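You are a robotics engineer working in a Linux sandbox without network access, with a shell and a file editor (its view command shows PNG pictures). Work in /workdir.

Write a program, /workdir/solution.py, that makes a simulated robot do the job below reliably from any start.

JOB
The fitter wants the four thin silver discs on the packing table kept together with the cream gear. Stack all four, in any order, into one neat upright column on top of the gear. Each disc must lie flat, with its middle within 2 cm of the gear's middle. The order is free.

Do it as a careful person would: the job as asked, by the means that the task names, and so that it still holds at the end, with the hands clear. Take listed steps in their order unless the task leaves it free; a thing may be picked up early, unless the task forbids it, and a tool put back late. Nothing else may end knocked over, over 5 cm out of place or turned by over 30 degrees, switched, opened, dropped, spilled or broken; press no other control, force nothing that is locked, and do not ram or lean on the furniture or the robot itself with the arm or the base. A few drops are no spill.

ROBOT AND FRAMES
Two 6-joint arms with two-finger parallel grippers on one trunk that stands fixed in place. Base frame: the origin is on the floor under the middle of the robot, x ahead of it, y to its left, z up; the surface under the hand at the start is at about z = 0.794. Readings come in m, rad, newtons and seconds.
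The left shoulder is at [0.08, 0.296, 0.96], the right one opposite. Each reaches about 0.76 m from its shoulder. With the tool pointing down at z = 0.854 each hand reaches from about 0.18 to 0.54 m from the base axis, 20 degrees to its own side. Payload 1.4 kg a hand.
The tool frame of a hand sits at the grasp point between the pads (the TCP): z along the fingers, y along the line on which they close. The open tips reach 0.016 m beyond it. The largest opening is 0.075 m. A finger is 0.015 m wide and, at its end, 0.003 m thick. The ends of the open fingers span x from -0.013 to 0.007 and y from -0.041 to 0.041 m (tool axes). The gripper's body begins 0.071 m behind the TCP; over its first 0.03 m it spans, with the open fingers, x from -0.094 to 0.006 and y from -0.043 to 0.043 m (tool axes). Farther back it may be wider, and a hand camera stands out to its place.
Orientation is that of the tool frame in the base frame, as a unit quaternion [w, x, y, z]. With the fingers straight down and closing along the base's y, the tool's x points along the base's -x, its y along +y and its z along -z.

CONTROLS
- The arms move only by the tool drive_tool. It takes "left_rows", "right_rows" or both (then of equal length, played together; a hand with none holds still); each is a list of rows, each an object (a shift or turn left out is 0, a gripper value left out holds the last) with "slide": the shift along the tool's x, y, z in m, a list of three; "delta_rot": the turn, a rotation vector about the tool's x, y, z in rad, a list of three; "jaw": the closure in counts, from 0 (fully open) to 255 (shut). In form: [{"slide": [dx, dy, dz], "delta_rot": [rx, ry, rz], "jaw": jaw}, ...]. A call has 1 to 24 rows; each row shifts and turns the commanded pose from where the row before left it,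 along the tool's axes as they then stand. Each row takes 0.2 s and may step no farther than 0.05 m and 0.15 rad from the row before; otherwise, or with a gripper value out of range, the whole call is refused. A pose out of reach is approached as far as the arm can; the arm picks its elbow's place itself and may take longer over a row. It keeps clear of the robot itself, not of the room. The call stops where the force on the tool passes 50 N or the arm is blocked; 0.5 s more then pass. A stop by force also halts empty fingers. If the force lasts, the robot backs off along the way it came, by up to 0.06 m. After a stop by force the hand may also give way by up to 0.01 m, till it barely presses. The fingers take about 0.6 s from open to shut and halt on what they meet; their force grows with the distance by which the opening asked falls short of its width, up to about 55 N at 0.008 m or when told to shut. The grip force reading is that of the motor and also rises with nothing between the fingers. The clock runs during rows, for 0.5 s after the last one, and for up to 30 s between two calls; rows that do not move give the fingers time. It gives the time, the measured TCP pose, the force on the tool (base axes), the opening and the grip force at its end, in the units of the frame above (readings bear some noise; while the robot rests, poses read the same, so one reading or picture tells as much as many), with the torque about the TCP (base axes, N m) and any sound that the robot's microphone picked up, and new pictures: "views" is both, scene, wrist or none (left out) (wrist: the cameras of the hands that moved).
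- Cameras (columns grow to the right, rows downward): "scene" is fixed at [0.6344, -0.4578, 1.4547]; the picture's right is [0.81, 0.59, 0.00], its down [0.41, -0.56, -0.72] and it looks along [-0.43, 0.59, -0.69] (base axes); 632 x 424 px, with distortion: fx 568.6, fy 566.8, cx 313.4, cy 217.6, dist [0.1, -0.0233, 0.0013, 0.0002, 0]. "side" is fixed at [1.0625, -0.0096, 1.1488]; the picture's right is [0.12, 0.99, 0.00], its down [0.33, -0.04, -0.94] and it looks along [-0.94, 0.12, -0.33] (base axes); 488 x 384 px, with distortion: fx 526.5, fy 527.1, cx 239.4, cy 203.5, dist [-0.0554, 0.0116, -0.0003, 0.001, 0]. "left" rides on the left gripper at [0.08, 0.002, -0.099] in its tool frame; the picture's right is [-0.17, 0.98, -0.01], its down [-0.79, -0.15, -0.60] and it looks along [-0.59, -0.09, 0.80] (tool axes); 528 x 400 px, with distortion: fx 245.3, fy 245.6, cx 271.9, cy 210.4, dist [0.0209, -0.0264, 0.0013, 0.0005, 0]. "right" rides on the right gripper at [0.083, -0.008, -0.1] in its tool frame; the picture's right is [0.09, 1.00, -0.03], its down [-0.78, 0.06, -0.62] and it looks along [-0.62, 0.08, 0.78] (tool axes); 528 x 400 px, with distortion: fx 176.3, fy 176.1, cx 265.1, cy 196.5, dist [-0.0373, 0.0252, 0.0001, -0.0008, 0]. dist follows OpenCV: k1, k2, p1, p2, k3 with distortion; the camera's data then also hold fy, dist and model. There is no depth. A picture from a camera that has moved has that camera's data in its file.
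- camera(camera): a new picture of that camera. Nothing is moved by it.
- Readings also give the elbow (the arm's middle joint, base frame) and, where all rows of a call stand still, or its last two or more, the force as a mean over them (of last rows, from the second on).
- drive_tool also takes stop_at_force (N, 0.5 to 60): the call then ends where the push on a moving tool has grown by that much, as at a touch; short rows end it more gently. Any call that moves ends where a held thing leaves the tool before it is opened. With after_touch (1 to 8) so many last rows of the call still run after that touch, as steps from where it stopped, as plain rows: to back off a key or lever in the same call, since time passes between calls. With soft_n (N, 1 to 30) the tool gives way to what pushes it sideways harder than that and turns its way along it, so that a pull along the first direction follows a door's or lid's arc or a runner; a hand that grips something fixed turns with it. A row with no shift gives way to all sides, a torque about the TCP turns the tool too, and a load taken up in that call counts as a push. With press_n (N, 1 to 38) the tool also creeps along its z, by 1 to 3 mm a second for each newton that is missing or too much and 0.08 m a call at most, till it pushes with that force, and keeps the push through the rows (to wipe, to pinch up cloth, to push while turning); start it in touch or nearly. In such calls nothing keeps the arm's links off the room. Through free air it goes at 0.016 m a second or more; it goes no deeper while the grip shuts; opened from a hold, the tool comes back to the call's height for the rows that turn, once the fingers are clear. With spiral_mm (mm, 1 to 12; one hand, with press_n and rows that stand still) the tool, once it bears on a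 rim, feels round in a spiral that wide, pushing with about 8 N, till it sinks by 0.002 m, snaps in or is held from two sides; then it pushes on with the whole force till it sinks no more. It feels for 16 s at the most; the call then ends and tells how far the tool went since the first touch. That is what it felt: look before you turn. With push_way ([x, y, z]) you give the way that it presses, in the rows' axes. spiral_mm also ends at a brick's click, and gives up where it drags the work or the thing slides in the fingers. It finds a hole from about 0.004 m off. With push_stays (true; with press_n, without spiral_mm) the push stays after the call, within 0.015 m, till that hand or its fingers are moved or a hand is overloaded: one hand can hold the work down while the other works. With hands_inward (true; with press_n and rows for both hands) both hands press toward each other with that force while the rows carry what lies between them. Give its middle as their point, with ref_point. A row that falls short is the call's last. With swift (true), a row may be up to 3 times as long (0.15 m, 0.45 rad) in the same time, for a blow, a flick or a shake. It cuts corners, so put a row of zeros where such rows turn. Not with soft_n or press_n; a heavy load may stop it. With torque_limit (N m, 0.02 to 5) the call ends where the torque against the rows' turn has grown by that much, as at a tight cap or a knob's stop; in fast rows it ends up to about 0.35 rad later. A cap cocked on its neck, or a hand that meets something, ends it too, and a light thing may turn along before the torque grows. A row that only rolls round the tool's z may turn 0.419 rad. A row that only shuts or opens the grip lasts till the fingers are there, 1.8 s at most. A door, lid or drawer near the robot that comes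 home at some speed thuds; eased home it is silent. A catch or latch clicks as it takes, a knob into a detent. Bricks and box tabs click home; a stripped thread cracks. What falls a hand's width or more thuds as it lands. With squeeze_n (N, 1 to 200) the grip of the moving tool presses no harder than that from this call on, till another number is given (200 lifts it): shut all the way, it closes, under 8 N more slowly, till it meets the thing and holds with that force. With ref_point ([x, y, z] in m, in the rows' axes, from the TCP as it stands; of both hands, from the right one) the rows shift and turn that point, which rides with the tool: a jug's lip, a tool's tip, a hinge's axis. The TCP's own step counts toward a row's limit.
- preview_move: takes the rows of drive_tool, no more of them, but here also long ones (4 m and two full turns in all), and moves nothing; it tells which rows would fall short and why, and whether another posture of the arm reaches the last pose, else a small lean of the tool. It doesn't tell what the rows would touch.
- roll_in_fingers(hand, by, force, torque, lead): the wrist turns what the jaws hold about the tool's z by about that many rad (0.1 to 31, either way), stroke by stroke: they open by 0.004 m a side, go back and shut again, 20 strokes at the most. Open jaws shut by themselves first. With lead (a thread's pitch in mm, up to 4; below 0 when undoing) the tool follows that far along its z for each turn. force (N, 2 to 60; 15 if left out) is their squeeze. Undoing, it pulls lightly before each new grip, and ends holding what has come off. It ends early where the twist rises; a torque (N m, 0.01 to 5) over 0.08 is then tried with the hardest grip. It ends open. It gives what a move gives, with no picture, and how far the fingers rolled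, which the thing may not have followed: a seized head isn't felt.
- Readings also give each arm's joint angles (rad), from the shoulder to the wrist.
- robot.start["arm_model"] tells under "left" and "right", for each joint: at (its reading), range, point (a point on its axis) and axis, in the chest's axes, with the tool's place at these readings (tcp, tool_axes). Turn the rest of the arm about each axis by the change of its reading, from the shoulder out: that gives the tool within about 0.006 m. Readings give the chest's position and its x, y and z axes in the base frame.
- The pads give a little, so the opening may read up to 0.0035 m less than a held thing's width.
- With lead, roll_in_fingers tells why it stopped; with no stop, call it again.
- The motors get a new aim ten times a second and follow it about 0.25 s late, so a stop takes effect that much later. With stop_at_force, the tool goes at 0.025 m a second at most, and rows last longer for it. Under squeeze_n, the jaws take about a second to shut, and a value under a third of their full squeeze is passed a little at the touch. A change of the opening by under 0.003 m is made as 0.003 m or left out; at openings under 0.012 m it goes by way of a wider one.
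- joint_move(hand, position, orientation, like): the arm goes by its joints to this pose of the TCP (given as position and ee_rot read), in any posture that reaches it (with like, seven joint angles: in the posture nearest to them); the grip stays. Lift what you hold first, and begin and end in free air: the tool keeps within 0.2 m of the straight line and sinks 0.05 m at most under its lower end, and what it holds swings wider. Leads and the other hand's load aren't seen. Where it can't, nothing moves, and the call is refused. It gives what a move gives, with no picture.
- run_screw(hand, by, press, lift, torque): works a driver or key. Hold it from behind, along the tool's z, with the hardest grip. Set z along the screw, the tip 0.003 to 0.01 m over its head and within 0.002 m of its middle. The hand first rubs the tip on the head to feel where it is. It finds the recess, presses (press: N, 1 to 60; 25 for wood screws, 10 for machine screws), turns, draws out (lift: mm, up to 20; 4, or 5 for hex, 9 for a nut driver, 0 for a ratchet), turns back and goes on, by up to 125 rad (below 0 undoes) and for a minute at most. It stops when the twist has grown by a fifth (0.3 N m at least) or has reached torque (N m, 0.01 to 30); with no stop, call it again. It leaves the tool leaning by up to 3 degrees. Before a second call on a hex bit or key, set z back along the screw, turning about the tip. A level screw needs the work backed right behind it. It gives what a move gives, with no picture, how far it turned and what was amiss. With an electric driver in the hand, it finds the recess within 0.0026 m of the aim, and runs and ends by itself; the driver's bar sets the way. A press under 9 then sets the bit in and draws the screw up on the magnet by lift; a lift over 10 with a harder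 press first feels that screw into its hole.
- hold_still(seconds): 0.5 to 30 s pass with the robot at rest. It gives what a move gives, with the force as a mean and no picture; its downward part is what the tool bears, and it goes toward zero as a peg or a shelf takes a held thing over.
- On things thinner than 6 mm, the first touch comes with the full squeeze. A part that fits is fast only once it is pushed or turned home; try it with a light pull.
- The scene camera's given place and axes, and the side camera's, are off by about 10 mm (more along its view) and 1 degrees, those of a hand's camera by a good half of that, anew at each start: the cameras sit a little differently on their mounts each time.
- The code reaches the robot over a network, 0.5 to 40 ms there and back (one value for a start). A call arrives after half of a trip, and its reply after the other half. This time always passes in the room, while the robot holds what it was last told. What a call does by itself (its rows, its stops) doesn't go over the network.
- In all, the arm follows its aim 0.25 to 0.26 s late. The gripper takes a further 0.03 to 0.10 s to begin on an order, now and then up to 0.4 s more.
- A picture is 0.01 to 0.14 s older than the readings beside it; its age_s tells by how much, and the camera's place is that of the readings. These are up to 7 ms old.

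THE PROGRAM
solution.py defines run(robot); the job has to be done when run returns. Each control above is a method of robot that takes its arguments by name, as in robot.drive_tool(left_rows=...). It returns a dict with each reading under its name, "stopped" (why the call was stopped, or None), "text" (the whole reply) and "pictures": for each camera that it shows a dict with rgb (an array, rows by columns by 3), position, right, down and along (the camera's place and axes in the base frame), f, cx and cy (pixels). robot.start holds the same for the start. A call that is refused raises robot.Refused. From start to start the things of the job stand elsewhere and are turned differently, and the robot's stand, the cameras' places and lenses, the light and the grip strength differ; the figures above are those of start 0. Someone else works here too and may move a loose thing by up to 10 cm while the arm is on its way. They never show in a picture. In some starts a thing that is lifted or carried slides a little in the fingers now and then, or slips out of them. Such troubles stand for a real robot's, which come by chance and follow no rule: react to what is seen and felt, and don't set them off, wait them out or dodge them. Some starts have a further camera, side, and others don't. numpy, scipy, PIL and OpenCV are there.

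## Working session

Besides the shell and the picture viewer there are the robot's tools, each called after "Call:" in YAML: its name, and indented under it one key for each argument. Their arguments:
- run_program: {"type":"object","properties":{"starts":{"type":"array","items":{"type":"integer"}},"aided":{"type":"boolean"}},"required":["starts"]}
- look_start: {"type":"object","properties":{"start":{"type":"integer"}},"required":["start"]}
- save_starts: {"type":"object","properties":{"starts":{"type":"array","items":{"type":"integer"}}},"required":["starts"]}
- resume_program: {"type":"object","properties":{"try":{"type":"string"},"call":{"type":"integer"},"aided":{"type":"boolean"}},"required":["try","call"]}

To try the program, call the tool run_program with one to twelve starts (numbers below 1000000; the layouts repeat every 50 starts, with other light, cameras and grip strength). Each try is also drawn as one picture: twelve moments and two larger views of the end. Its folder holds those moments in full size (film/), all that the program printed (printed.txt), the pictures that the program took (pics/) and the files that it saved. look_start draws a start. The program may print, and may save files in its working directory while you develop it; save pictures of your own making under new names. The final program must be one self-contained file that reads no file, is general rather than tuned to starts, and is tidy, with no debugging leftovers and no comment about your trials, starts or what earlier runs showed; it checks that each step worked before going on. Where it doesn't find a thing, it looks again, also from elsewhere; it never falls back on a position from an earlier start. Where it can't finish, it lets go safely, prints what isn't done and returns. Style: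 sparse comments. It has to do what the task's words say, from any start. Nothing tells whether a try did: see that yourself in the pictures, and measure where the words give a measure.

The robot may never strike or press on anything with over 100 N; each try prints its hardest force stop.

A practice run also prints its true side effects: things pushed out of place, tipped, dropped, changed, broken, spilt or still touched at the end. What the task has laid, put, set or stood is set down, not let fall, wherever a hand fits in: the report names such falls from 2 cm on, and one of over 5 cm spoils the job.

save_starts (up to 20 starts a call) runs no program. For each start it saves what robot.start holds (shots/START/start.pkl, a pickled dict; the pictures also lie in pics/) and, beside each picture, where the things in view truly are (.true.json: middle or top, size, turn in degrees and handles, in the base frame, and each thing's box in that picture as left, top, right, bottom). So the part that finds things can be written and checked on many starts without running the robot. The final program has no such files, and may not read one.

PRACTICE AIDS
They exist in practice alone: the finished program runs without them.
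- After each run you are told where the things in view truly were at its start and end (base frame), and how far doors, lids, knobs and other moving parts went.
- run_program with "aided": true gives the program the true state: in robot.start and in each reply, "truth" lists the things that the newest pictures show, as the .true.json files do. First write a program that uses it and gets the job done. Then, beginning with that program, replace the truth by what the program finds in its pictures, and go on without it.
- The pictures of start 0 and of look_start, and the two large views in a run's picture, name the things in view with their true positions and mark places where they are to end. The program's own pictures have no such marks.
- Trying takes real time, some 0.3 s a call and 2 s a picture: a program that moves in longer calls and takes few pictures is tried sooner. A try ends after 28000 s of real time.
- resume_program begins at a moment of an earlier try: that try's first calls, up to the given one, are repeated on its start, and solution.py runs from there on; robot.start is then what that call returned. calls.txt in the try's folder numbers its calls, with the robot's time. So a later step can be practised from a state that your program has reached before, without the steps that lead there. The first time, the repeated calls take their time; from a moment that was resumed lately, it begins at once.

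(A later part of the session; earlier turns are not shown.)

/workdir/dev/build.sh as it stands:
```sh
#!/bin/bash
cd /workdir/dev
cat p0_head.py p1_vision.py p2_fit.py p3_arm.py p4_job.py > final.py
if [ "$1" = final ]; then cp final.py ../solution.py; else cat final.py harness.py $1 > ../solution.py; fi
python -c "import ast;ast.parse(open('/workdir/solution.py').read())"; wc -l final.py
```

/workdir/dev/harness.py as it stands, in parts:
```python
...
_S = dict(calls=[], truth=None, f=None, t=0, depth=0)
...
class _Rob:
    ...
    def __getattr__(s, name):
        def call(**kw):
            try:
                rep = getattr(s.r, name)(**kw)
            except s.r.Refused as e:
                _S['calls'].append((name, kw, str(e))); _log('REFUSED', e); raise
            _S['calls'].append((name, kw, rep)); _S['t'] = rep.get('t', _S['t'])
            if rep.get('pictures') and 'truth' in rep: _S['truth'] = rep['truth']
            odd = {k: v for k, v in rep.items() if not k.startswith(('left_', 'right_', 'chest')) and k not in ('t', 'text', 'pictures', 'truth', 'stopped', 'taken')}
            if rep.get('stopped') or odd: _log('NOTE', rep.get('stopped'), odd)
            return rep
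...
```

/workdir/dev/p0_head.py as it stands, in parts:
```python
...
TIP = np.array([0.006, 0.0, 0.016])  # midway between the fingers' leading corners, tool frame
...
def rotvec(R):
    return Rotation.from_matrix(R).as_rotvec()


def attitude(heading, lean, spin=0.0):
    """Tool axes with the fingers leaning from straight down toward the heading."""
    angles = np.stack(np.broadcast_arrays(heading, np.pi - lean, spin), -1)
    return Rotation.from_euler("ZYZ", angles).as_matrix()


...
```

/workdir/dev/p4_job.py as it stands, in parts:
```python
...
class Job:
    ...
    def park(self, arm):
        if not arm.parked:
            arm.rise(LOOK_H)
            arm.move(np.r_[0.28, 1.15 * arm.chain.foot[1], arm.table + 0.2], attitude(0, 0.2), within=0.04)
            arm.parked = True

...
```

```bash
cd /workdir/dev; cat ../runs/006_start0/dev.txt | cut -c1-230; python replay.py 006_start0
```

```text
[  0    0.0]  map [gear(0.479,0.116 s1.00 d0.06) other(0.599,0.139 s0.92 d0.06) disc(0.542,0.013 s0.54 d0.06) disc(0.288,-0.109 s0.54 d0.06) disc(0.517,0.220 s0.46 d0.06) disc(0.429,0.244 s0.46 d0.06)]
[  0    0.0]  find  left gear(0.479,0.116 s1.00 d0.06) 
[  1    3.5]    NOTE None {"right joints allow a turn about the tool's z of": [2.443, -1.92]}
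[  2    5.7]    NOTE None {"left joints allow a turn about the tool's z of": [2.094, -2.094]}
[  3    6.5]    NOTE None {"left joints allow a turn about the tool's z of": [2.094, -2.094]}
[  3    6.5]    map [disc(0.542,0.013 s0.54 d0.06) disc(0.288,-0.109 s0.54 d0.06) gear(0.486,0.082 s1.00 d0.03) other(0.621,0.092 s0.81 d0.03) disc(0.525,0.194 s0.48 d0.03) disc(0.436,0.194 s0.43 d0.03)]
[  3    6.5]    sight left gear True q0.94 tgt [0.4787 0.0932 0.8122] sd [7.4 5.4 6.3] h 122.4 tgt-true [-1.3 -9.8 18.2] rot [0.9 0.2 0.3] sc [0.    0.002] lens 1
[  3    6.5]  find  left disc(0.288,-0.109 s0.54 d0.06) 
[  4    8.5]    NOTE None {"left joints allow a turn about the tool's z of": [2.094, -2.094]}
[  5   11.2]    NOTE None {"left joints allow a turn about the tool's z of": [2.094, -2.094]}
[  6   12.0]    NOTE None {"left joints allow a turn about the tool's z of": [2.094, -2.094]}
[  6   12.0]    map [other(0.613,0.103 s0.81 d0.03) disc(0.517,0.205 s0.48 d0.03) disc(0.429,0.205 s0.43 d0.03) gear(0.479,0.093 s1.00 d0.02) disc(0.290,-0.135 s0.67 d0.03) disc(0.509,-0.028 s0.51 d0.03)]
[  6   12.0]    sight left disc True q0.75 tgt [ 0.2884 -0.1395  0.809 ] sd [4.8 4.5 4.9] h 144.2 tgt-true [-11.6 -24.5  15. ] rot [0.2 0.2 0.4] sc [-0.005  0.006] lens 2
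[  6   12.0]  pick  left disc(0.288,-0.140 s0.67 d0.02) 0 
[  7   13.7]    NOTE None {"left joints allow a turn about the tool's z of": [2.094, -2.094]}
[  8   14.4]    NOTE None {"left joints allow a turn about the tool's z of": [2.094, -2.094]}
[  8   14.4]    sight left disc True q0.81 tgt [ 0.2883 -0.1349  0.8053] sd [2.1 2.2 3.2] h 95.9 tgt-true [-11.7 -19.9  11.3] rot [2.3 0.2 0.6] sc [-0.008  0.008] lens 3
[  9   16.0]    NOTE None {"left joints allow a turn about the tool's z of": [2.094, -2.094]}
[ 10   16.7]    NOTE None {"left joints allow a turn about the tool's z of": [2.094, -2.094]}
[ 10   16.7]    sight left disc True q0.87 tgt [ 0.2885 -0.133   0.8032] sd [0.9 1.4 2.5] h 49.4 tgt-true [-11.5 -18.    9.2] rot [ 2.7 -0.3  0.2] sc [-0.005  0.01 ] lens 4
[ 11   17.8]    NOTE None {"left joints allow a turn about the tool's z of": [2.094, -2.094]}
[ 12   18.6]    NOTE None {"left joints allow a turn about the tool's z of": [2.094, -2.094]}
[ 12   18.6]    sight left disc False q0.29 tgt [ 0.2883 -0.1326  0.8035] sd [1.  1.5 2.5] h 35.6 tgt-true [ 60.3 -17.6   9.5] rot [ 2.6 -0.3  0.3] sc [-0.005  0.01 ] lens 5
[ 12   18.6]    SETBACK the disc is no longer where it was
[ 12   18.6]  recover  
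[ 13   19.5]    NOTE None {"left joints allow a turn about the tool's z of": [2.094, -2.094]}
[ 13   19.5]    release  left 
[ 14   22.1]        NOTE None {"left joints allow a turn about the tool's z of": [2.094, -2.094]}
[ 14   22.1]      grip 0.045 -> 0.0455 tip-tgt [-1.7 -1.2 37.2]
[ 15   23.4]      NOTE None {"left joints allow a turn about the tool's z of": [2.094, -2.094]}
[ 16   24.8]        NOTE None {"left joints allow a turn about the tool's z of": [2.094, -2.094]}
[ 16   24.8]      grip 0.075 -> 0.075 tip-tgt [-1.2  0.3 74.5]
[ 16   24.8]  find  left disc(0.288,-0.140 s0.67 d0.02) 
[ 17   27.6]    NOTE None {"left joints allow a turn about the tool's z of": [2.094, -2.094]}
[ 18   28.6]    NOTE None {"left joints allow a turn about the tool's z of": [2.094, -2.094]}
[ 19   29.3]    NOTE None {"left joints allow a turn about the tool's z of": [2.094, -2.094]}
[ 19   29.3]    map [other(0.613,0.103 s0.81 d0.03) disc(0.517,0.205 s0.48 d0.03) disc(0.429,0.205 s0.43 d0.03) gear(0.479,0.093 s1.00 d0.02) disc(0.508,-0.032 s0.51 d0.03) disc(0.219,-0.134 s0.39 d0.03)]
[ 19   29.3]    sight left disc True q0.85 tgt [ 0.2198 -0.1331  0.8038] sd [2.  3.3 2.9] h 135.0 tgt-true [ -8.2 -18.1   9.8] rot [ 3.  -0.2  0.2] sc [-0.005  0.01 ] lens 6
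[ 19   29.3]  pick  left disc(0.220,-0.133 s0.39 d0.02) 0 
[ 20   31.1]    NOTE None {"left joints allow a turn about the tool's z of": [2.094, -2.094]}
[ 21   31.8]    NOTE None {"left joints allow a turn about the tool's z of": [2.094, -2.094]}
[ 21   31.8]    sight left disc True q0.86 tgt [ 0.2141 -0.134   0.8024] sd [1.  1.8 2.5] h 85.9 tgt-true [-13.9 -19.    8.4] rot [3.7 0.3 1.1] sc [-0.     0.012] lens 6
[ 22   33.2]    NOTE None {"left joints allow a turn about the tool's z of": [2.094, -2.094]}
[ 23   33.9]    NOTE None {"left joints allow a turn about the tool's z of": [2.094, -2.094]}
[ 23   33.9]    sight left disc True q0.84 tgt [ 0.2135 -0.1344  0.802 ] sd [0.7 1.4 2.2] h 59.3 tgt-true [-14.5 -19.4   8. ] rot [3.5 0.3 1.1] sc [0.002 0.012] lens 6
[ 24   35.2]    NOTE None {"left joints allow a turn about the tool's z of": [0.698, -2.094]}
[ 25   36.0]    NOTE None {"left joints allow a turn about the tool's z of": [0.698, -2.094]}
[ 25   36.0]    sight left disc True q0.87 tgt [ 0.2137 -0.1342  0.801 ] sd [0.6 1.2 1.9] h 45.1 tgt-true [-14.3 -19.2   7. ] rot [3.4 0.1 1.2] sc [0.005 0.013] lens 6
[ 26   37.1]    NOTE None {'left hand out of reach, approached as far as the arm can': "row 2 (row 2: the arm would meet the robot's body; short by 0.004 m and 0.0 rad)", "left joints allow a turn about the tool's z of": [0.0, -2.
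[ 26   37.1]    SETBACK left hand out of reach, approached as far as the arm can
[ 26   37.1]  recover  
[ 27   37.9]    NOTE None {"left joints allow a turn about the tool's z of": [0.0, -2.094]}
[ 27   37.9]    release  left 
[ 28   40.7]        NOTE None {"left joints allow a turn about the tool's z of": [0.873, -2.094]}
[ 28   40.7]      grip 0.045 -> 0.044 tip-tgt [-0.3  0.  24.6]
[ 29   42.3]      NOTE None {"left joints allow a turn about the tool's z of": [2.094, -2.094]}
[ 30   43.0]      NOTE None {"left joints allow a turn about the tool's z of": [2.094, -2.094]}
[ 31   44.4]        NOTE None {"left joints allow a turn about the tool's z of": [2.094, -2.094]}
[ 31   44.4]      grip 0.075 -> 0.075 tip-tgt [-1.5  2.3 78.4]
[ 31   44.4]  find  left disc(0.517,0.205 s0.48 d0.03) 
[ 32   47.1]    NOTE None {"left joints allow a turn about the tool's z of": [2.094, -2.094]}
[ 33   51.0]    NOTE None {"left joints allow a turn about the tool's z of": [2.094, -2.094]}
[ 34   51.7]    NOTE None {"left joints allow a turn about the tool's z of": [2.094, -2.094]}
[ 34   51.7]    map [disc(0.508,-0.032 s0.51 d0.03) disc(0.220,-0.133 s0.39 d0.02) gear(0.482,0.099 s1.00 d0.03) other(0.604,0.116 s0.64 d0.03) disc(0.514,0.213 s0.62 d0.03) disc(0.438,0.212 s0.56 d0.03) disc(0.547,-0.006 s0.43 d0
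[ 34   51.7]    sight left disc True q0.91 tgt [0.5136 0.2137 0.7999] sd [2.8 1.7 3.1] h 140.6 tgt-true [ 4.6 -4.3  5.9] rot [1.8 3.  1.1] sc [0.006 0.013] lens 7
[ 34   51.7]  pick  left disc(0.514,0.214 s0.62 d0.02) 0 
[ 35   53.3]    NOTE None {"left joints allow a turn about the tool's z of": [2.094, -2.094]}
[ 36   54.2]    NOTE None {"left joints allow a turn about the tool's z of": [2.094, -2.094]}
[ 37   55.0]    NOTE None {"left joints allow a turn about the tool's z of": [2.094, -2.094]}
[ 37   55.0]    sight left disc True q0.94 tgt [0.5111 0.2147 0.8001] sd [1.7 0.9 2.5] h 84.9 tgt-true [ 2.1 -3.3  6.1] rot [1.8 3.2 1.4] sc [0.006 0.013] lens 7
[ 38   56.3]    NOTE None {"left joints allow a turn about the tool's z of": [2.094, -2.094]}
[ 39   57.1]    NOTE None {"left joints allow a turn about the tool's z of": [2.094, -2.094]}
[ 39   57.1]    sight left disc True q0.91 tgt [0.5104 0.2146 0.8   ] sd [1.3 0.7 2.2] h 69.1 tgt-true [ 1.4 -3.4  6. ] rot [1.7 3.3 1.4] sc [0.006 0.013] lens 7
[ 40   58.4]    NOTE None {"left joints allow a turn about the tool's z of": [2.094, -2.094]}
[ 41   59.1]    NOTE None {"left joints allow a turn about the tool's z of": [2.094, -2.094]}
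[ 41   59.1]    sight left disc True q0.93 tgt [0.51   0.2148 0.7997] sd [1.1 0.4 1.7] h 35.9 tgt-true [ 1.  -3.2  5.7] rot [1.7 3.1 1.3] sc [0.007 0.013] lens 7
[ 42   60.0]    NOTE None {"left joints allow a turn about the tool's z of": [2.094, -2.094]}
[ 43   61.8]      NOTE None {"left joints allow a turn about the tool's z of": [2.094, -2.094]}
[ 43   61.8]    grip 0.056 -> 0.056 tip-tgt [-2.2  0.3 23.8]
[ 44   62.5]      NOTE None {"left joints allow a turn about the tool's z of": [2.094, -2.094]}
[ 45   63.3]      NOTE None {"left joints allow a turn about the tool's z of": [2.094, -2.094]}
[ 46   64.0]      NOTE None {"left joints allow a turn about the tool's z of": [2.094, -2.094]}
[ 47   64.8]      NOTE None {"left joints allow a turn about the tool's z of": [2.094, -2.094]}
[ 48   65.5]      NOTE None {"left joints allow a turn about the tool's z of": [2.094, -2.094]}
[ 49   66.3]      NOTE None {"left joints allow a turn about the tool's z of": [2.094, -2.094]}
[ 50   67.0]      NOTE None {"left joints allow a turn about the tool's z of": [2.094, -2.094]}
[ 51   67.8]      NOTE None {"left joints allow a turn about the tool's z of": [2.094, -2.094]}
[ 52   68.5]      NOTE None {"left joints allow a turn about the tool's z of": [2.094, -2.094]}
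[ 53   69.3]      NOTE None {"left joints allow a turn about the tool's z of": [2.094, -2.094]}
[ 54   70.0]      NOTE None {"left joints allow a turn about the tool's z of": [2.094, -2.094]}
[ 55   70.8]      NOTE None {"left joints allow a turn about the tool's z of": [2.094, -2.094]}
[ 56   71.5]      NOTE None {"left joints allow a turn about the tool's z of": [2.094, -2.094]}
[ 57   72.3]      NOTE None {"left joints allow a turn about the tool's z of": [2.094, -2.094]}
[ 58   73.0]      NOTE None {"left joints allow a turn about the tool's z of": [2.094, -2.094]}
[ 58   73.0]    lowered {'feel': True} level-goal -2.4 tip-goal [ 0.6  0.3 -1.8] level-table -2.4 roterr [-0.2 -0.3 -0.1]
[ 59   74.0]    NOTE None {"left joints allow a turn about the tool's z of": [2.094, -2.094]}
[ 60   74.8]    NOTE None {"left joints allow a turn about the tool's z of": [2.094, -2.094]}
[ 61   75.5]      NOTE None {"left joints allow a turn about the tool's z of": [2.094, -2.094]}
[ 62   76.2]      NOTE None {"left joints allow a turn about the tool's z of": [2.094, -2.094]}
[ 63   77.0]      NOTE None {"left joints allow a turn about the tool's z of": [2.094, -2.094]}
[ 64   77.8]      NOTE None {"left joints allow a turn about the tool's z of": [2.094, -2.094]}
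[ 65   78.5]      NOTE None {"left joints allow a turn about the tool's z of": [2.094, -2.094]}
[ 66   79.2]      NOTE None {"left joints allow a turn about the tool's z of": [2.094, -2.094]}
[ 67   80.0]      NOTE None {"left joints allow a turn about the tool's z of": [2.094, -2.094]}
[ 68   80.7]      NOTE None {"left joints allow a turn about the tool's z of": [2.094, -2.094]}
[ 69   81.5]      NOTE None {"left joints allow a turn about the tool's z of": [2.094, -2.094]}
[ 70   82.2]      NOTE None {"left joints allow a turn about the tool's z of": [2.094, -2.094]}
[ 70   82.2]    lowered {'feel': False} level-goal -0.1 tip-goal [-0.  -0.7 -0.1] level-table -1.2 roterr [-0.  -0.2  0.1]
[ 71   84.2]      NOTE None {"left joints allow a turn about the tool's z of": [2.094, -2.094]}
[ 72   84.9]      NOTE None {"left joints allow a turn about the tool's z of": [2.094, -2.094]}
[ 72   84.9]    grip 0 -> 0.0386 tip-tgt [-5.3  0.4 -1.6]
[ 73   86.9]    NOTE None {"left joints allow a turn about the tool's z of": [2.094, -2.094]}
[ 74   87.8]    NOTE None {"left joints allow a turn about the tool's z of": [2.094, -2.094]}
[ 74   87.8]  stack  left 
[ 75   89.4]    NOTE None {"left joints allow a turn about the tool's z of": [2.094, -2.094]}
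[ 76   90.2]    NOTE None {"left joints allow a turn about the tool's z of": [2.094, -2.094]}
[ 76   90.2]    disc_near q0.91 shift [ 2.3 -0.4 -0.1] slant [0.6 2.2] true tilt 1
[ 76   90.2]    sight left gear True q0.71 tgt [0.4785 0.0945 0.7986] sd [1.4 1.  1.8] h 73.3 tgt-true [-1.5 -8.5  4.6] rot [2.5 2.7 1.2] sc [0.014 0.025] lens 7
[ 77   91.1]    NOTE None {"left joints allow a turn about the tool's z of": [2.094, -2.094]}
[ 78   91.9]    NOTE None {"left joints allow a turn about the tool's z of": [2.094, -2.094]}
[ 78   91.9]    disc_near q0.93 shift [ 0.7 -0.2 -0.3] slant [0.7 1.8] true tilt 1
[ 78   91.9]    sight left gear True q0.68 tgt [0.4782 0.0935 0.7993] sd [1.3 0.9 1.8] h 68.4 tgt-true [-1.8 -9.5  5.3] rot [2.4 2.7 1.4] sc [0.013 0.03 ] lens 7
[ 79   93.0]      NOTE None {"left joints allow a turn about the tool's z of": [2.094, -2.094]}
[ 80   93.8]      NOTE None {"left joints allow a turn about the tool's z of": [2.094, -2.094]}
[ 81   94.5]      NOTE None {"left joints allow a turn about the tool's z of": [2.094, -2.094]}
[ 82   95.3]      NOTE None {"left joints allow a turn about the tool's z of": [2.094, -2.094]}
[ 83   96.0]      NOTE None {"left joints allow a turn about the tool's z of": [2.094, -2.094]}
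[ 84   96.8]      NOTE None {"left joints allow a turn about the tool's z of": [2.094, -2.094]}
[ 85   97.5]      NOTE None {"left joints allow a turn about the tool's z of": [2.094, -2.094]}
[ 86   98.3]      NOTE None {"left joints allow a turn about the tool's z of": [2.094, -2.094]}
[ 87   99.0]      NOTE None {"left joints allow a turn about the tool's z of": [2.094, -2.094]}
[ 88   99.8]      NOTE None {"left joints allow a turn about the tool's z of": [2.094, -2.094]}
[ 89  100.5]      NOTE None {"left joints allow a turn about the tool's z of": [2.094, -2.094]}
[ 90  101.4]      NOTE None {"left joints allow a turn about the tool's z of": [2.094, -2.094]}
[ 91  102.1]      NOTE None {"left joints allow a turn about the tool's z of": [2.094, -2.094]}
[ 92  102.8]      NOTE None {"left joints allow a turn about the tool's z of": [2.094, -2.094]}
[ 93  103.6]      NOTE None {"left joints allow a turn about the tool's z of": [2.094, -2.094]}
[ 94  104.3]      NOTE None {"left joints allow a turn about the tool's z of": [2.094, -2.094]}
[ 95  105.2]      NOTE None {"left joints allow a turn about the tool's z of": [2.094, -2.094]}
[ 96  106.0]      NOTE None {"left joints allow a turn about the tool's z of": [2.094, -2.094]}
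[ 97  106.7]      NOTE None {"left joints allow a turn about the tool's z of": [2.094, -2.094]}
[ 98  107.5]      NOTE None {"left joints allow a turn about the tool's z of": [2.094, -2.094]}
[ 98  107.5]    lowered {'feel': True} level-goal -2.9 tip-goal [ 2.  -0.8 -2.3] level-table 20.8 roterr [-0.2 -0.4 -0.1]
[ 98  107.5]    release  left 
[ 99  108.8]        NOTE None {"left joints allow a turn about the tool's z of": [2.094, -2.094]}
[ 99  108.8]      grip 0.045 -> 0.0447 tip-tgt [-7.3  3.8 21.2]
[100  110.3]      NOTE None {"left joints allow a turn about the tool's z of": [2.094, -2.094]}
[101  111.7]        NOTE None {"left joints allow a turn about the tool's z of": [2.094, -2.094]}
< truncated lines 150-280 >
...t joints allow a turn about the tool's z of": [2.094, -2.094]}
[193  204.4]      NOTE None {"right joints allow a turn about the tool's z of": [2.094, -2.094]}
[194  205.2]      NOTE None {"right joints allow a turn about the tool's z of": [2.094, -2.094]}
[194  205.2]    lowered {'feel': True} level-goal -0.9 tip-goal [-0.3  0.9 -0.7] level-table -0.9 roterr [ 0.2 -0.1 -0.1]
[195  206.2]    NOTE None {"right joints allow a turn about the tool's z of": [2.094, -2.094]}
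[196  206.9]      NOTE None {"right joints allow a turn about the tool's z of": [2.094, -2.094]}
[197  207.6]      NOTE None {"right joints allow a turn about the tool's z of": [2.094, -2.094]}
[198  208.5]      NOTE None {"right joints allow a turn about the tool's z of": [2.094, -2.094]}
[199  209.2]      NOTE None {"right joints allow a turn about the tool's z of": [2.094, -2.094]}
[200  210.0]      NOTE None {"right joints allow a turn about the tool's z of": [2.094, -2.094]}
[201  210.7]      NOTE None {"right joints allow a turn about the tool's z of": [2.094, -2.094]}
[202  211.5]      NOTE None {"right joints allow a turn about the tool's z of": [2.094, -2.094]}
[202  211.5]    lowered {'feel': False} level-goal -0.2 tip-goal [-0.4  0.3 -0.2] level-table 0.2 roterr [-0.1 -0.1  0.1]
[203  213.4]      NOTE None {"right joints allow a turn about the tool's z of": [2.094, -2.094]}
[204  214.2]      NOTE None {"right joints allow a turn about the tool's z of": [2.094, -2.094]}
[204  214.2]    grip 0 -> 0.0391 tip-tgt [-2.  -1.1 -1. ]
[205  216.1]    NOTE None {"right joints allow a turn about the tool's z of": [2.094, -2.094]}
[206  217.1]    NOTE None {"right joints allow a turn about the tool's z of": [2.094, -2.094]}
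[206  217.1]  stack  right 
[207  218.7]    NOTE None {"right joints allow a turn about the tool's z of": [2.094, -2.094]}
[208  219.4]    NOTE None {"right joints allow a turn about the tool's z of": [2.094, -2.094]}
[208  219.4]    disc_near q0.78 shift [-0.7  0.9 -0.2] slant [ 1.6 -1.9] true tilt 0
[208  219.4]    sight right gear True q0.83 tgt [0.4783 0.0965 0.7948] sd [1.3 1.3 1.6] h 68.8 tgt-true [-1.7 -6.5  0.8] rot [-0.6 -1.4  1.1] sc [0.01  0.015] lens 2
[209  220.3]    NOTE None {"right joints allow a turn about the tool's z of": [2.094, -2.094]}
[210  221.1]    NOTE None {"right joints allow a turn about the tool's z of": [2.094, -2.094]}
[210  221.1]    disc_near q0.88 shift [1.  1.8 0. ] slant [0.1 1.1] true tilt 0
[210  221.1]    sight right gear True q0.80 tgt [0.4783 0.0973 0.7955] sd [1.2 1.2 1.5] h 69.4 tgt-true [-1.7 -5.7  1.5] rot [-0.6 -1.5  1.5] sc [0.011 0.019] lens 2
[211  222.2]      NOTE None {"right joints allow a turn about the tool's z of": [2.094, -2.094]}
[212  222.9]      NOTE None {"right joints allow a turn about the tool's z of": [2.094, -2.094]}
[213  223.7]      NOTE None {"right joints allow a turn about the tool's z of": [2.094, -2.094]}
[214  224.4]      NOTE None {"right joints allow a turn about the tool's z of": [2.094, -2.094]}
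[215  225.2]      NOTE None {"right joints allow a turn about the tool's z of": [2.094, -2.094]}
[216  225.9]      NOTE None {"right joints allow a turn about the tool's z of": [2.094, -2.094]}
[217  226.7]      NOTE None {"right joints allow a turn about the tool's z of": [2.094, -2.094]}
[218  227.4]      NOTE None {"right joints allow a turn about the tool's z of": [2.094, -2.094]}
[219  228.2]      NOTE None {"right joints allow a turn about the tool's z of": [2.094, -2.094]}
[220  228.9]      NOTE None {"right joints allow a turn about the tool's z of": [2.094, -2.094]}
[221  229.6]      NOTE None {"right joints allow a turn about the tool's z of": [2.094, -2.094]}
[222  230.4]      NOTE None {"right joints allow a turn about the tool's z of": [2.094, -2.094]}
[223  231.1]      NOTE None {"right joints allow a turn about the tool's z of": [2.094, -2.094]}
[224  231.9]      NOTE None {"right joints allow a turn about the tool's z of": [2.094, -2.094]}
[225  232.6]      NOTE None {"right joints allow a turn about the tool's z of": [2.094, -2.094]}
[226  233.4]      NOTE None {"right joints allow a turn about the tool's z of": [2.094, -2.094]}
[227  234.1]      NOTE None {"right joints allow a turn about the tool's z of": [2.094, -2.094]}
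[228  234.9]      NOTE None {"right joints allow a turn about the tool's z of": [2.094, -2.094]}
[229  235.6]      NOTE None {"right joints allow a turn about the tool's z of": [2.094, -2.094]}
[230  236.4]      NOTE None {"right joints allow a turn about the tool's z of": [2.094, -2.094]}
[231  237.1]      NOTE None {"right joints allow a turn about the tool's z of": [2.094, -2.094]}
[231  237.1]    lowered {'feel': True} level-goal -3.7 tip-goal [-0.4 -0.4 -3.5] level-table 29.6 roterr [-0.  -0.   0.1]
[231  237.1]    release  right 
[232  239.1]        NOTE None {"right joints allow a turn about the tool's z of": [2.094, -2.094]}
[232  239.1]      grip 0.045 -> 0.0451 tip-tgt [-3.4 -4.1 30.1]
[233  240.5]      NOTE None {"right joints allow a turn about the tool's z of": [2.094, -2.094]}
[234  242.2]        NOTE None {"right joints allow a turn about the tool's z of": [2.094, -2.094]}
[234  242.2]      grip 0.075 -> 0.075 tip-tgt [-5.2 -5.6 67.4]
[234  242.2]    inspect  right 
[235  243.0]      NOTE None {"right joints allow a turn about the tool's z of": [2.094, -2.094]}
[235  243.0]      sight right gear True q0.91 tgt [0.4783 0.0969 0.7956] sd [1.3 1.3 1.6] h 67.2 tgt-true [-1.7 -6.1  1.6] rot [-0.5 -1.6  1.5] sc [0.011 0.02 ] lens 3
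[235  243.0]      disc_near q0.86 shift [-0.4 -0.2 -3.4] slant [0.7 0. ] true tilt 0
[235  243.0]    COLUMN [([-2.0, 0.0, 2.0], 0), ([-5.0, 2.0, 7.0], 0), ([-3.0, -3.0, 12.0], 0)] gear [0.48, 0.103, 0.805] -> None
[235  243.0]  find  left gear(0.479,0.098 s0.73 d0.03) 
[236  245.3]    NOTE None {"right joints allow a turn about the tool's z of": [2.094, -2.094]}
[237  249.1]    NOTE None {"right joints allow a turn about the tool's z of": [2.443, -1.92]}
[238  252.0]    NOTE None {"left joints allow a turn about the tool's z of": [2.094, -2.094]}
[239  252.8]    NOTE None {"left joints allow a turn about the tool's z of": [2.094, -2.094]}
[239  252.8]    map [disc(0.220,-0.133 s0.39 d0.02) gear(0.476,0.097 s0.55 d0.03) other(0.597,0.107 s0.77 d0.03)]
[239  252.8]    sight left gear True q0.93 tgt [0.4791 0.0934 0.7986] sd [4.1 2.7 3.6] h 141.2 tgt-true [-0.9 -9.6  4.6] rot [2.8 2.8 1.7] sc [0.016 0.047] lens 7
[239  252.8]  find  left disc(0.220,-0.133 s0.39 d0.02) 
[240  256.3]    NOTE None {"left joints allow a turn about the tool's z of": [2.094, -2.094]}
[241  257.0]    NOTE None {"left joints allow a turn about the tool's z of": [2.094, -2.094]}
[241  257.0]    map [other(0.600,0.103 s0.77 d0.03) gear(0.479,0.093 s0.55 d0.02) disc(0.209,-0.139 s0.47 d0.03)]
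[241  257.0]    sight left disc True q0.78 tgt [ 0.2152 -0.1342  0.7989] sd [2.4 3.3 2.8] h 140.2 tgt-true [-12.8 -19.2   4.9] rot [4.  0.1 1.7] sc [0.016 0.046] lens 7
[241  257.0]  pick  left disc(0.215,-0.134 s0.47 d0.02) 0 
[242  258.5]    NOTE None {"left joints allow a turn about the tool's z of": [2.269, -1.92]}
[243  259.5]    NOTE None {"left joints allow a turn about the tool's z of": [2.269, -1.92]}
[244  260.2]    NOTE None {"left joints allow a turn about the tool's z of": [2.269, -1.92]}
[244  260.2]    sight left disc True q0.85 tgt [ 0.2146 -0.1359  0.7998] sd [1.1 1.6 1.8] h 85.5 tgt-true [-13.4 -20.9   5.8] rot [3.4 0.  1.6] sc [0.016 0.046] lens 7
[245  261.5]    NOTE None {"left joints allow a turn about the tool's z of": [2.269, -1.92]}
[246  262.2]    NOTE None {"left joints allow a turn about the tool's z of": [2.269, -1.92]}
[246  262.2]    sight left disc True q0.85 tgt [ 0.2153 -0.1352  0.7993] sd [0.8 1.1 1.4] h 67.3 tgt-true [-12.7 -20.2   5.3] rot [ 3.5 -0.1  2. ] sc [0.017 0.047] lens 7
[247  263.5]    NOTE None {"left joints allow a turn about the tool's z of": [0.524, -1.92]}
[248  264.3]    NOTE None {"left joints allow a turn about the tool's z of": [0.524, -1.92]}
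[248  264.3]    sight left disc True q0.86 tgt [ 0.2159 -0.1344  0.7989] sd [0.5 0.7 1.2] h 34.2 tgt-true [-12.1 -19.4   4.9] rot [ 3.7 -0.4  1.8] sc [0.017 0.048] lens 7
[249  265.4]    NOTE None {"left joints allow a turn about the tool's z of": [0.175, -1.92]}
[250  267.1]      NOTE None {"left joints allow a turn about the tool's z of": [0.698, -1.92]}
[250  267.1]    grip 0.056 -> 0.056 tip-tgt [-0.4  1.6 23.1]
[251  267.9]      NOTE None {"left joints allow a turn about the tool's z of": [0.524, -1.92]}
[252  268.6]      NOTE None {"left joints allow a turn about the tool's z of": [0.175, -1.92]}
[253  269.5]      NOTE None {"left joints allow a turn about the tool's z of": [0.0, -1.92]}
[254  270.2]      NOTE None {"left joints allow a turn about the tool's z of": [0.0, -1.92]}
[255  271.0]      NOTE None {"left joints allow a turn about the tool's z of": [0.0, -1.92]}
[256  271.7]      NOTE None {"left joints allow a turn about the tool's z of": [0.0, -1.92]}
[257  272.4]      NOTE None {"left joints allow a turn about the tool's z of": [0.0, -1.92]}
[258  273.2]      NOTE None {"left joints allow a turn about the tool's z of": [0.0, -1.92]}
[259  273.9]      NOTE None {"left joints allow a turn about the tool's z of": [0.0, -1.92]}
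[260  274.7]      NOTE None {"left joints allow a turn about the tool's z of": [0.0, -1.92]}
[261  275.4]      NOTE None {"left joints allow a turn about the tool's z of": [0.0, -1.92]}
[262  276.2]      NOTE None {"left joints allow a turn about the tool's z of": [0.524, -1.92]}
[262  276.2]    lowered {'feel': True} level-goal 1.0 tip-goal [-1.2  4.2  3.9] level-table 1.0 roterr [ 1.1  0.4 -0. ]
[263  276.9]    NOTE None {"left joints allow a turn about the tool's z of": [0.698, -1.92]}
[264  277.7]      NOTE None {"left joints allow a turn about the tool's z of": [0.524, -1.92]}
[265  278.4]      NOTE None {"left joints allow a turn about the tool's z of": [0.524, -1.92]}
[266  279.2]      NOTE None {"left joints allow a turn about the tool's z of": [0.175, -1.92]}
[267  279.9]      NOTE None {"left joints allow a turn about the tool's z of": [0.175, -1.92]}
[268  280.7]      NOTE None {"left joints allow a turn about the tool's z of": [0.175, -1.92]}
[268  280.7]    lowered {'feel': False} level-goal -0.4 tip-goal [ 0.5 -0.2 -0.4] level-table 1.5 roterr [-0.3 -0.1  0. ]
[269  282.6]      NOTE None {"left joints allow a turn about the tool's z of": [0.698, -1.92]}
[270  283.4]      NOTE None {"left joints allow a turn about the tool's z of": [0.698, -1.92]}
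[270  283.4]    grip 0 -> 0.0389 tip-tgt [-2.5  4.4  1.1]
[271  285.3]    NOTE None {"left joints allow a turn about the tool's z of": [2.269, -1.92]}
[271  285.3]  stack  left 
[272  288.5]    NOTE None {"left joints allow a turn about the tool's z of": [2.094, -2.094]}
[273  289.5]    NOTE None {"left joints allow a turn about the tool's z of": [2.094, -2.094]}
[274  290.2]    NOTE None {"left joints allow a turn about the tool's z of": [2.094, -2.094]}
[274  290.2]    disc_near q0.93 shift [ 0.8  0.5 -0.2] slant [0.8 1.9] true tilt 1
[274  290.2]    sight left gear True q0.94 tgt [0.4801 0.0945 0.7997] sd [1.5 1.1 2.1] h 78.4 tgt-true [ 0.1 -8.5  5.7] rot [2.9 2.2 1.8] sc [0.016 0.049] lens 7
[275  291.1]    NOTE None {"left joints allow a turn about the tool's z of": [2.094, -2.094]}
[276  291.9]    NOTE None {"left joints allow a turn about the tool's z of": [2.094, -2.094]}
[276  291.9]    disc_near q0.96 shift [ 0.4  0.8 -0.2] slant [0.1 2. ] true tilt 1
[276  291.9]    sight left gear True q0.90 tgt [0.4803 0.0957 0.7998] sd [1.3 0.9 1.8] h 62.2 tgt-true [ 0.3 -7.3  5.8] rot [3.2 2.1 1.5] sc [0.016 0.049] lens 7
[277  292.8]      NOTE None {"left joints allow a turn about the tool's z of": [2.094, -2.094]}
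[278  293.6]      NOTE None {"left joints allow a turn about the tool's z of": [2.094, -2.094]}
[279  294.3]      NOTE None {"left joints allow a turn about the tool's z of": [2.094, -2.094]}
[280  295.1]      NOTE None {"left joints allow a turn about the tool's z of": [2.094, -2.094]}
[281  295.8]      NOTE None {"left joints allow a turn about the tool's z of": [2.094, -2.094]}
[282  296.5]      NOTE None {"left joints allow a turn about the tool's z of": [2.094, -2.094]}
[283  297.3]      NOTE None {"left joints allow a turn about the tool's z of": [2.094, -2.094]}
[284  298.1]      NOTE None {"left joints allow a turn about the tool's z of": [2.094, -2.094]}
[285  298.9]      NOTE None {"left joints allow a turn about the tool's z of": [2.094, -2.094]}
[286  299.6]      NOTE None {"left joints allow a turn about the tool's z of": [2.094, -2.094]}
[287  300.4]      NOTE None {"left joints allow a turn about the tool's z of": [2.094, -2.094]}
[288  301.1]      NOTE None {"left joints allow a turn about the tool's z of": [2.094, -2.094]}
[289  301.9]      NOTE None {"left joints allow a turn about the tool's z of": [2.094, -2.094]}
[290  302.6]      NOTE None {"left joints allow a turn about the tool's z of": [2.094, -2.094]}
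[291  303.4]      NOTE None {"left joints allow a turn about the tool's z of": [2.094, -2.094]}
[292  304.1]      NOTE None {"left joints allow a turn about the tool's z of": [2.094, -2.094]}
[293  304.9]      NOTE None {"left joints allow a turn about the tool's z of": [2.094, -2.094]}
[294  305.6]      NOTE None {"left joints allow a turn about the tool's z of": [2.094, -2.094]}
[294  305.6]    lowered {'feel': True} level-goal -3.8 tip-goal [-0.1 -0.2  0.6] level-table 34.5 roterr [-0.3 -0.3  0.1]
[294  305.6]    release  left 
[295  306.8]        NOTE None {"left joints allow a turn about the tool's z of": [2.094, -2.094]}
[295  306.8]      grip 0.045 -> 0.0449 tip-tgt [-4.4  0.9 39. ]
[296  308.1]      NOTE None {"left joints allow a turn about the tool's z of": [2.094, -2.094]}
[297  308.9]      NOTE None {"left joints allow a turn about the tool's z of": [2.094, -2.094]}
[298  310.2]        NOTE None {"left joints allow a turn about the tool's z of": [2.094, -2.094]}
[298  310.2]      grip 0.075 -> 0.0749 tip-tgt [-5.9  1.6 74.9]
[298  310.2]    inspect  left 
[299  311.0]      NOTE None {"left joints allow a turn about the tool's z of": [2.094, -2.094]}
[299  311.0]      sight left gear True q0.90 tgt [0.4801 0.0941 0.8006] sd [1.5 1.  1.8] h 74.4 tgt-true [ 0.1 -8.9  6.6] rot [3.3 2.1 1.7] sc [0.016 0.049] lens 7
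[299  311.0]      disc_near q0.91 shift [-0.6  1.6 -1.1] slant [ 0.  -0.3] true tilt 0
[299  311.0]    COLUMN [([-2.0, 0.0, 2.0], 0), ([-4.0, 2.0, 7.0], 0), ([-2.0, -4.0, 12.0], 0), ([-1.0, 2.0, 17.0], 0)] gear [0.48, 0.103, 0.805] -> None
[300  313.1]  NOTE None {"left joints allow a turn about the tool's z of": [2.094, -2.094]}
[301  316.0]  NOTE None {"left joints allow a turn about the tool's z of": [1.92, -2.443]}
[301  316.0]  cpu 14.593307271
Trying again: the disc is no longer where it was
Trying again: left hand out of reach, approached as far as the arm can
56 tiles
```

View /workdir/dev/fits0.png

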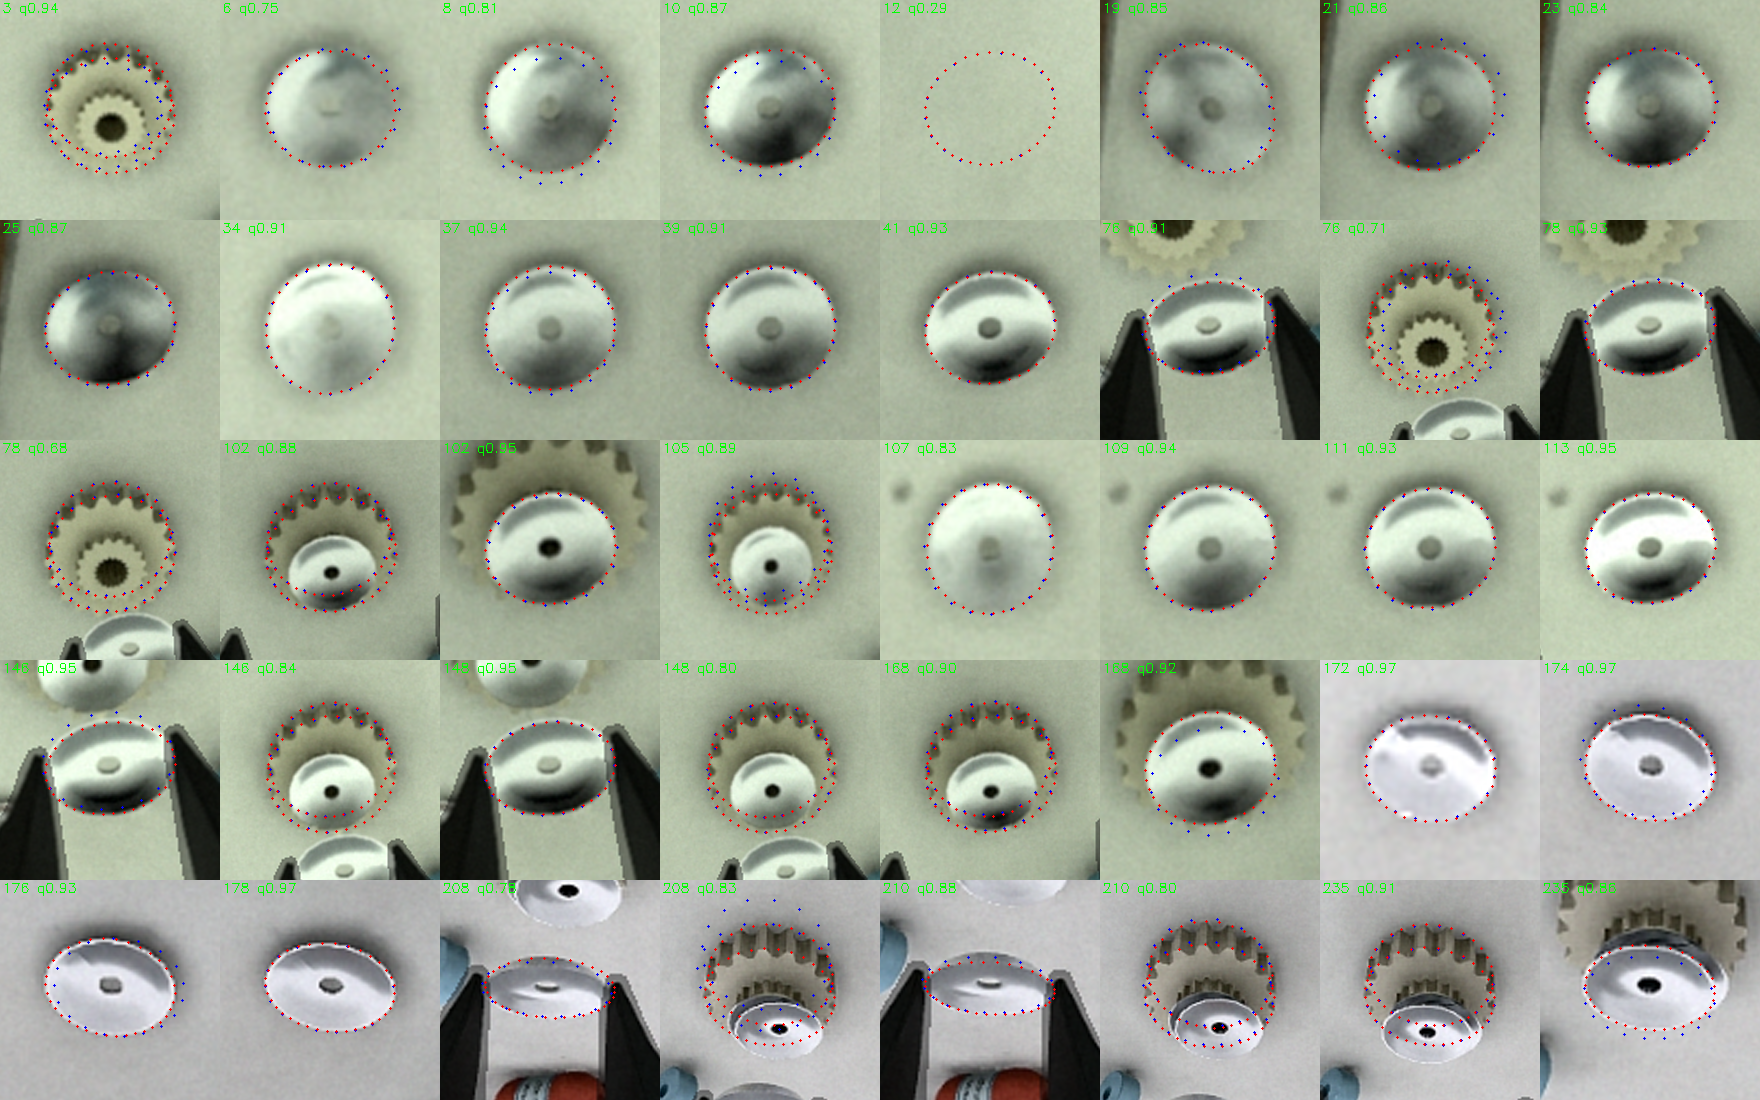

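```bash
cd /workdir/dev && sed -i "s/and k not in ('t', 'text'/and 'joints allow' not in k and name != 'preview_move' and k not in ('t', 'text'/" harness.py && cat > e4.py <<'EOF'
def run(robot):
    _S['f']=open('dev.txt','w')
    j=Job(robot); a=j.arms[0]; j.park(j.arms[1])
    def prev(tips,axes):
        rows,tip,R=[],a.aim_tip,a.aim_axes
        for t,N in zip(tips,axes):
            rows.append({"slide":((t-N@TIP-tip+R@TIP)@R).tolist(),"delta_rot":rotvec(R.T@N).tolist()}); tip,R=t,N
        return robot.preview_move(left_rows=rows)
    A=attitude(0,0.2)
    print(prev([np.array([.45,.3,.8])],[A]))
    print(prev([np.array([.85,.3,.8])],[A]))
    A=attitude(-1.22,0.2)
    print(prev([np.array([.2,-.134,.9]),np.array([.2,-.134,.79])],[A,A]))
    f=open('prev.txt','w')
    for y in (-0.134,0.0,0.15,0.3):
      for head in (-70,-45,-20,0,20):
        for x in (0.19,0.21,0.23,0.25,0.27,0.29):
            A=attitude(np.radians(head),0.2)
            print('body',y,head,x,prev([np.array([x,y,.9]),np.array([x,y,.785])],[A,A])['text'][:150].replace('\n',' '),file=f)
    for lean,spin in ((44,0),(48,0),(50,90),(55,90),(55,-90),(58,90)):
        for r in np.arange(.65,.76,.015):
            A=attitude(0,np.radians(lean),np.radians(spin))
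            print('far',lean,spin,round(r,3),prev([np.array([.6,.3,.9]),np.array([.06+r,.3,.785])],[A,A])['text'][:150].replace('\n',' '),file=f)
EOF
./build.sh e4.py
```

```text
824 final.py
```

Call:
run_program:
  starts: [0]
  aided: true

```text
start 0: the program ran to its end; ended at 9 s after 172 calls; force stops 0; side effects: none; picture: runs/007_start0/film.png
truly, at the start (base frame, m): tension disc middle [0.427, 0.218, 0.796], turned 77.0 degrees; nylon change gear middle [0.48, 0.103, 0.805], turned -51.0 degrees; tension disc middle [0.3, -0.115, 0.796], turned 18.0 degrees; tension disc middle [0.509, 0.218, 0.796], turned -17.0 degrees; tension disc middle [0.541, -0.002, 0.796], turned -106.0 degrees; wax ring middle [0.592, 0.118, 0.813], turned -92.0 degrees
truly, at the end (base frame, m): tension disc middle [0.427, 0.218, 0.796], turned 77.0 degrees; nylon change gear middle [0.48, 0.103, 0.805], turned -51.0 degrees; tension disc middle [0.3, -0.115, 0.796], turned 18.0 degrees; tension disc middle [0.509, 0.218, 0.796], turned -17.0 degrees; tension disc middle [0.541, -0.002, 0.796], turned -106.0 degrees; wax ring middle [0.592, 0.118, 0.813], turned -92.0 degrees
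ne, 'text': 'left hand would fall short: row 1 (row 1: joint 4 at its end (1 is at the shoulder); short by 0.332 m and 0.105 rad; no clear posture reaches the last pose from here)', 'left hand would fall short': 'row 1 (row 1: joint 4 at its end (1 is at the shoulder); short by 0.332 m and 0.105 rad; no clear posture reaches the last pose from here)', 'truth': [{'name': 'tension disc', 'centre': [0.427, 0.218, 0.796], 'size': [0.039, 0.039, 0.005], 'yaw': 77.0, 'tilt': 0, 'foot_top_z': [0.794, 0.799]}, {'name': 'nylon change gear', 'centre': [0.48, 0.103, 0.805], 'size': [0.059, 0.059, 0.022], 'yaw': -51.0, 'tilt': 0, 'foot_top_z': [0.794, 0.816]}, {'name': 'tension disc', 'centre': [0.3, -0.115, 0.796], 'size': [0.039, 0.039, 0.005], 'yaw': 18.0, 'tilt': 0, 'foot_top_z': [0.794, 0.799]}, {'name': 'tension disc', 'centre': [0.509, 0.218, 0.796], 'size': [0.039, 0.039, 0.005], 'yaw': -17.0, 'tilt': 0, 'foot_top_z': [0.794, 0.799]}, {'name': 'tension disc', 'centre': [0.541, -0.002, 0.796], 'size': [0.039, 0.039, 0.005], 'yaw': -106.0, 'tilt': 0, 'foot_top_z': [0.794, 0.799]}, {'name': 'wax ring', 'centre': [0.592, 0.118, 0.813], 'size': [0.039, 0.039, 0.016], 'yaw': -92.0, 'tilt': 90, 'foot_top_z': [0.794, 0.832]}], 'pictures': {}}
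{'stopped': None, 'text': "left hand would fall short: row 2 (row 2: the arm would meet the robot's body; short by 0.072 m and 0.0 rad; no clear posture reaches the last pose from here)", 'left hand would fall short': "row 2 (row 2: the arm would meet the robot's body; short by 0.072 m and 0.0 rad; no clear posture reaches the last pose from here)", 'truth': [{'name': 'tension disc', 'centre': [0.427, 0.218, 0.796], 'size': [0.039, 0.039, 0.005], 'yaw': 77.0, 'tilt': 0, 'foot_top_z': [0.794, 0.799]}, {'name': 'nylon change gear', 'centre': [0.48, 0.103, 0.805], 'size': [0.059, 0.059, 0.022], 'yaw': -51.0, 'tilt': 0, 'foot_top_z': [0.794, 0.816]}, {'name': 'tension disc', 'centre': [0.3, -0.115, 0.796], 'size': [0.039, 0.039, 0.005], 'yaw': 18.0, 'tilt': 0, 'foot_top_z': [0.794, 0.799]}, {'name': 'tension disc', 'centre': [0.509, 0.218, 0.796], 'size': [0.039, 0.039, 0.005], 'yaw': -17.0, 'tilt': 0, 'foot_top_z': [0.794, 0.799]}, {'name': 'tension disc', 'centre': [0.541, -0.002, 0.796], 'size': [0.039, 0.039, 0.005], 'yaw': -106.0, 'tilt': 0, 'foot_top_z': [0.794, 0.799]}, {'name': 'wax ring', 'centre': [0.592, 0.118, 0.813], 'size': [0.039, 0.039, 0.016], 'yaw': -92.0, 'tilt': 90, 'foot_top_z': [0.794, 0.832]}], 'pictures': {}}
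```

```bash
cd /workdir/dev && python - <<'EOF'
import collections,re
d=collections.OrderedDict()
for l in open('../runs/007_start0/prev.txt'):
    p=l.split(None,4)
    m=re.search(r'row \d: (.{0,34}).*?short by ([\d.]+)',p[4])
    d.setdefault(tuple(p[:3]),[]).append(p[3]+':'+('ok' if not m else ('B' if 'meet' in m[1] else m[1][:8])+m[2]))
for k,v in d.items(): print(k,*v)
EOF
grep -m2 -v short ../runs/007_start0/prev.txt
```

```text
('body', '-0.134', '-70') 0.19:B0.077 0.21:B0.044 0.23:ok 0.25:ok 0.27:ok 0.29:ok
('body', '-0.134', '-45') 0.19:B0.076 0.21:B0.024 0.23:ok 0.25:ok 0.27:ok 0.29:ok
('body', '-0.134', '-20') 0.19:B0.032 0.21:ok 0.23:ok 0.25:ok 0.27:ok 0.29:ok
('body', '-0.134', '0') 0.19:ok 0.21:ok 0.23:ok 0.25:ok 0.27:ok 0.29:ok
('body', '-0.134', '20') 0.19:B0.032 0.21:ok 0.23:ok 0.25:ok 0.27:ok 0.29:ok
('body', '0.0', '-70') 0.19:B0.077 0.21:B0.044 0.23:ok 0.25:ok 0.27:ok 0.29:ok
('body', '0.0', '-45') 0.19:B0.076 0.21:B0.024 0.23:ok 0.25:ok 0.27:ok 0.29:ok
('body', '0.0', '-20') 0.19:B0.032 0.21:ok 0.23:ok 0.25:ok 0.27:ok 0.29:ok
('body', '0.0', '0') 0.19:ok 0.21:ok 0.23:ok 0.25:ok 0.27:ok 0.29:ok
('body', '0.0', '20') 0.19:B0.032 0.21:ok 0.23:ok 0.25:ok 0.27:ok 0.29:ok
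('body', '0.15', '-70') 0.19:B0.076 0.21:B0.043 0.23:ok 0.25:ok 0.27:ok 0.29:ok
('body', '0.15', '-45') 0.19:B0.076 0.21:B0.023 0.23:ok 0.25:ok 0.27:ok 0.29:ok
('body', '0.15', '-20') 0.19:B0.032 0.21:ok 0.23:ok 0.25:ok 0.27:ok 0.29:ok
('body', '0.15', '0') 0.19:ok 0.21:ok 0.23:ok 0.25:ok 0.27:ok 0.29:ok
('body', '0.15', '20') 0.19:B0.032 0.21:ok 0.23:ok 0.25:ok 0.27:ok 0.29:ok
('body', '0.3', '-70') 0.19:B0.114 0.21:B0.043 0.23:ok 0.25:ok 0.27:ok 0.29:ok
('body', '0.3', '-45') 0.19:B0.076 0.21:B0.023 0.23:ok 0.25:ok 0.27:ok 0.29:ok
('body', '0.3', '-20') 0.19:B0.015 0.21:B0.078 0.23:ok 0.25:ok 0.27:ok 0.29:ok
('body', '0.3', '0') 0.19:B0.028 0.21:B0.012 0.23:B0.11 0.25:ok 0.27:ok 0.29:ok
('body', '0.3', '20') 0.19:B0.015 0.21:B0.114 0.23:B0.089 0.25:ok 0.27:ok 0.29:ok
('far', '44', '0') 0.65:ok 0.665:ok 0.68:the arm 0.004 0.695:the arm 0.023 0.71:the arm 0.042 0.725:the arm 0.06 0.74:the arm 0.077 0.755:the arm 0.094
('far', '48', '0') 0.65:ok 0.665:ok 0.68:ok 0.695:ok 0.71:the arm 0.022 0.725:the arm 0.04 0.74:the arm 0.057 0.755:the arm 0.074
('far', '50', '90') 0.65:ok 0.665:ok 0.68:ok 0.695:ok 0.71:ok 0.725:ok 0.74:the arm 0.014 0.755:the arm 0.032
('far', '55', '90') 0.65:ok 0.665:ok 0.68:ok 0.695:ok 0.71:ok 0.725:ok 0.74:ok 0.755:the arm 0.018
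('far', '55', '-90') 0.65:ok 0.665:ok 0.68:ok 0.695:ok 0.71:ok 0.725:ok 0.74:ok 0.755:the arm 0.018
('far', '58', '90') 0.65:ok 0.665:ok 0.68:ok 0.695:ok 0.71:ok 0.725:ok 0.74:ok 0.755:the arm 0.008
body -0.134 -70 0.23 every row is in reach
body -0.134 -70 0.25 every row is in reach
```

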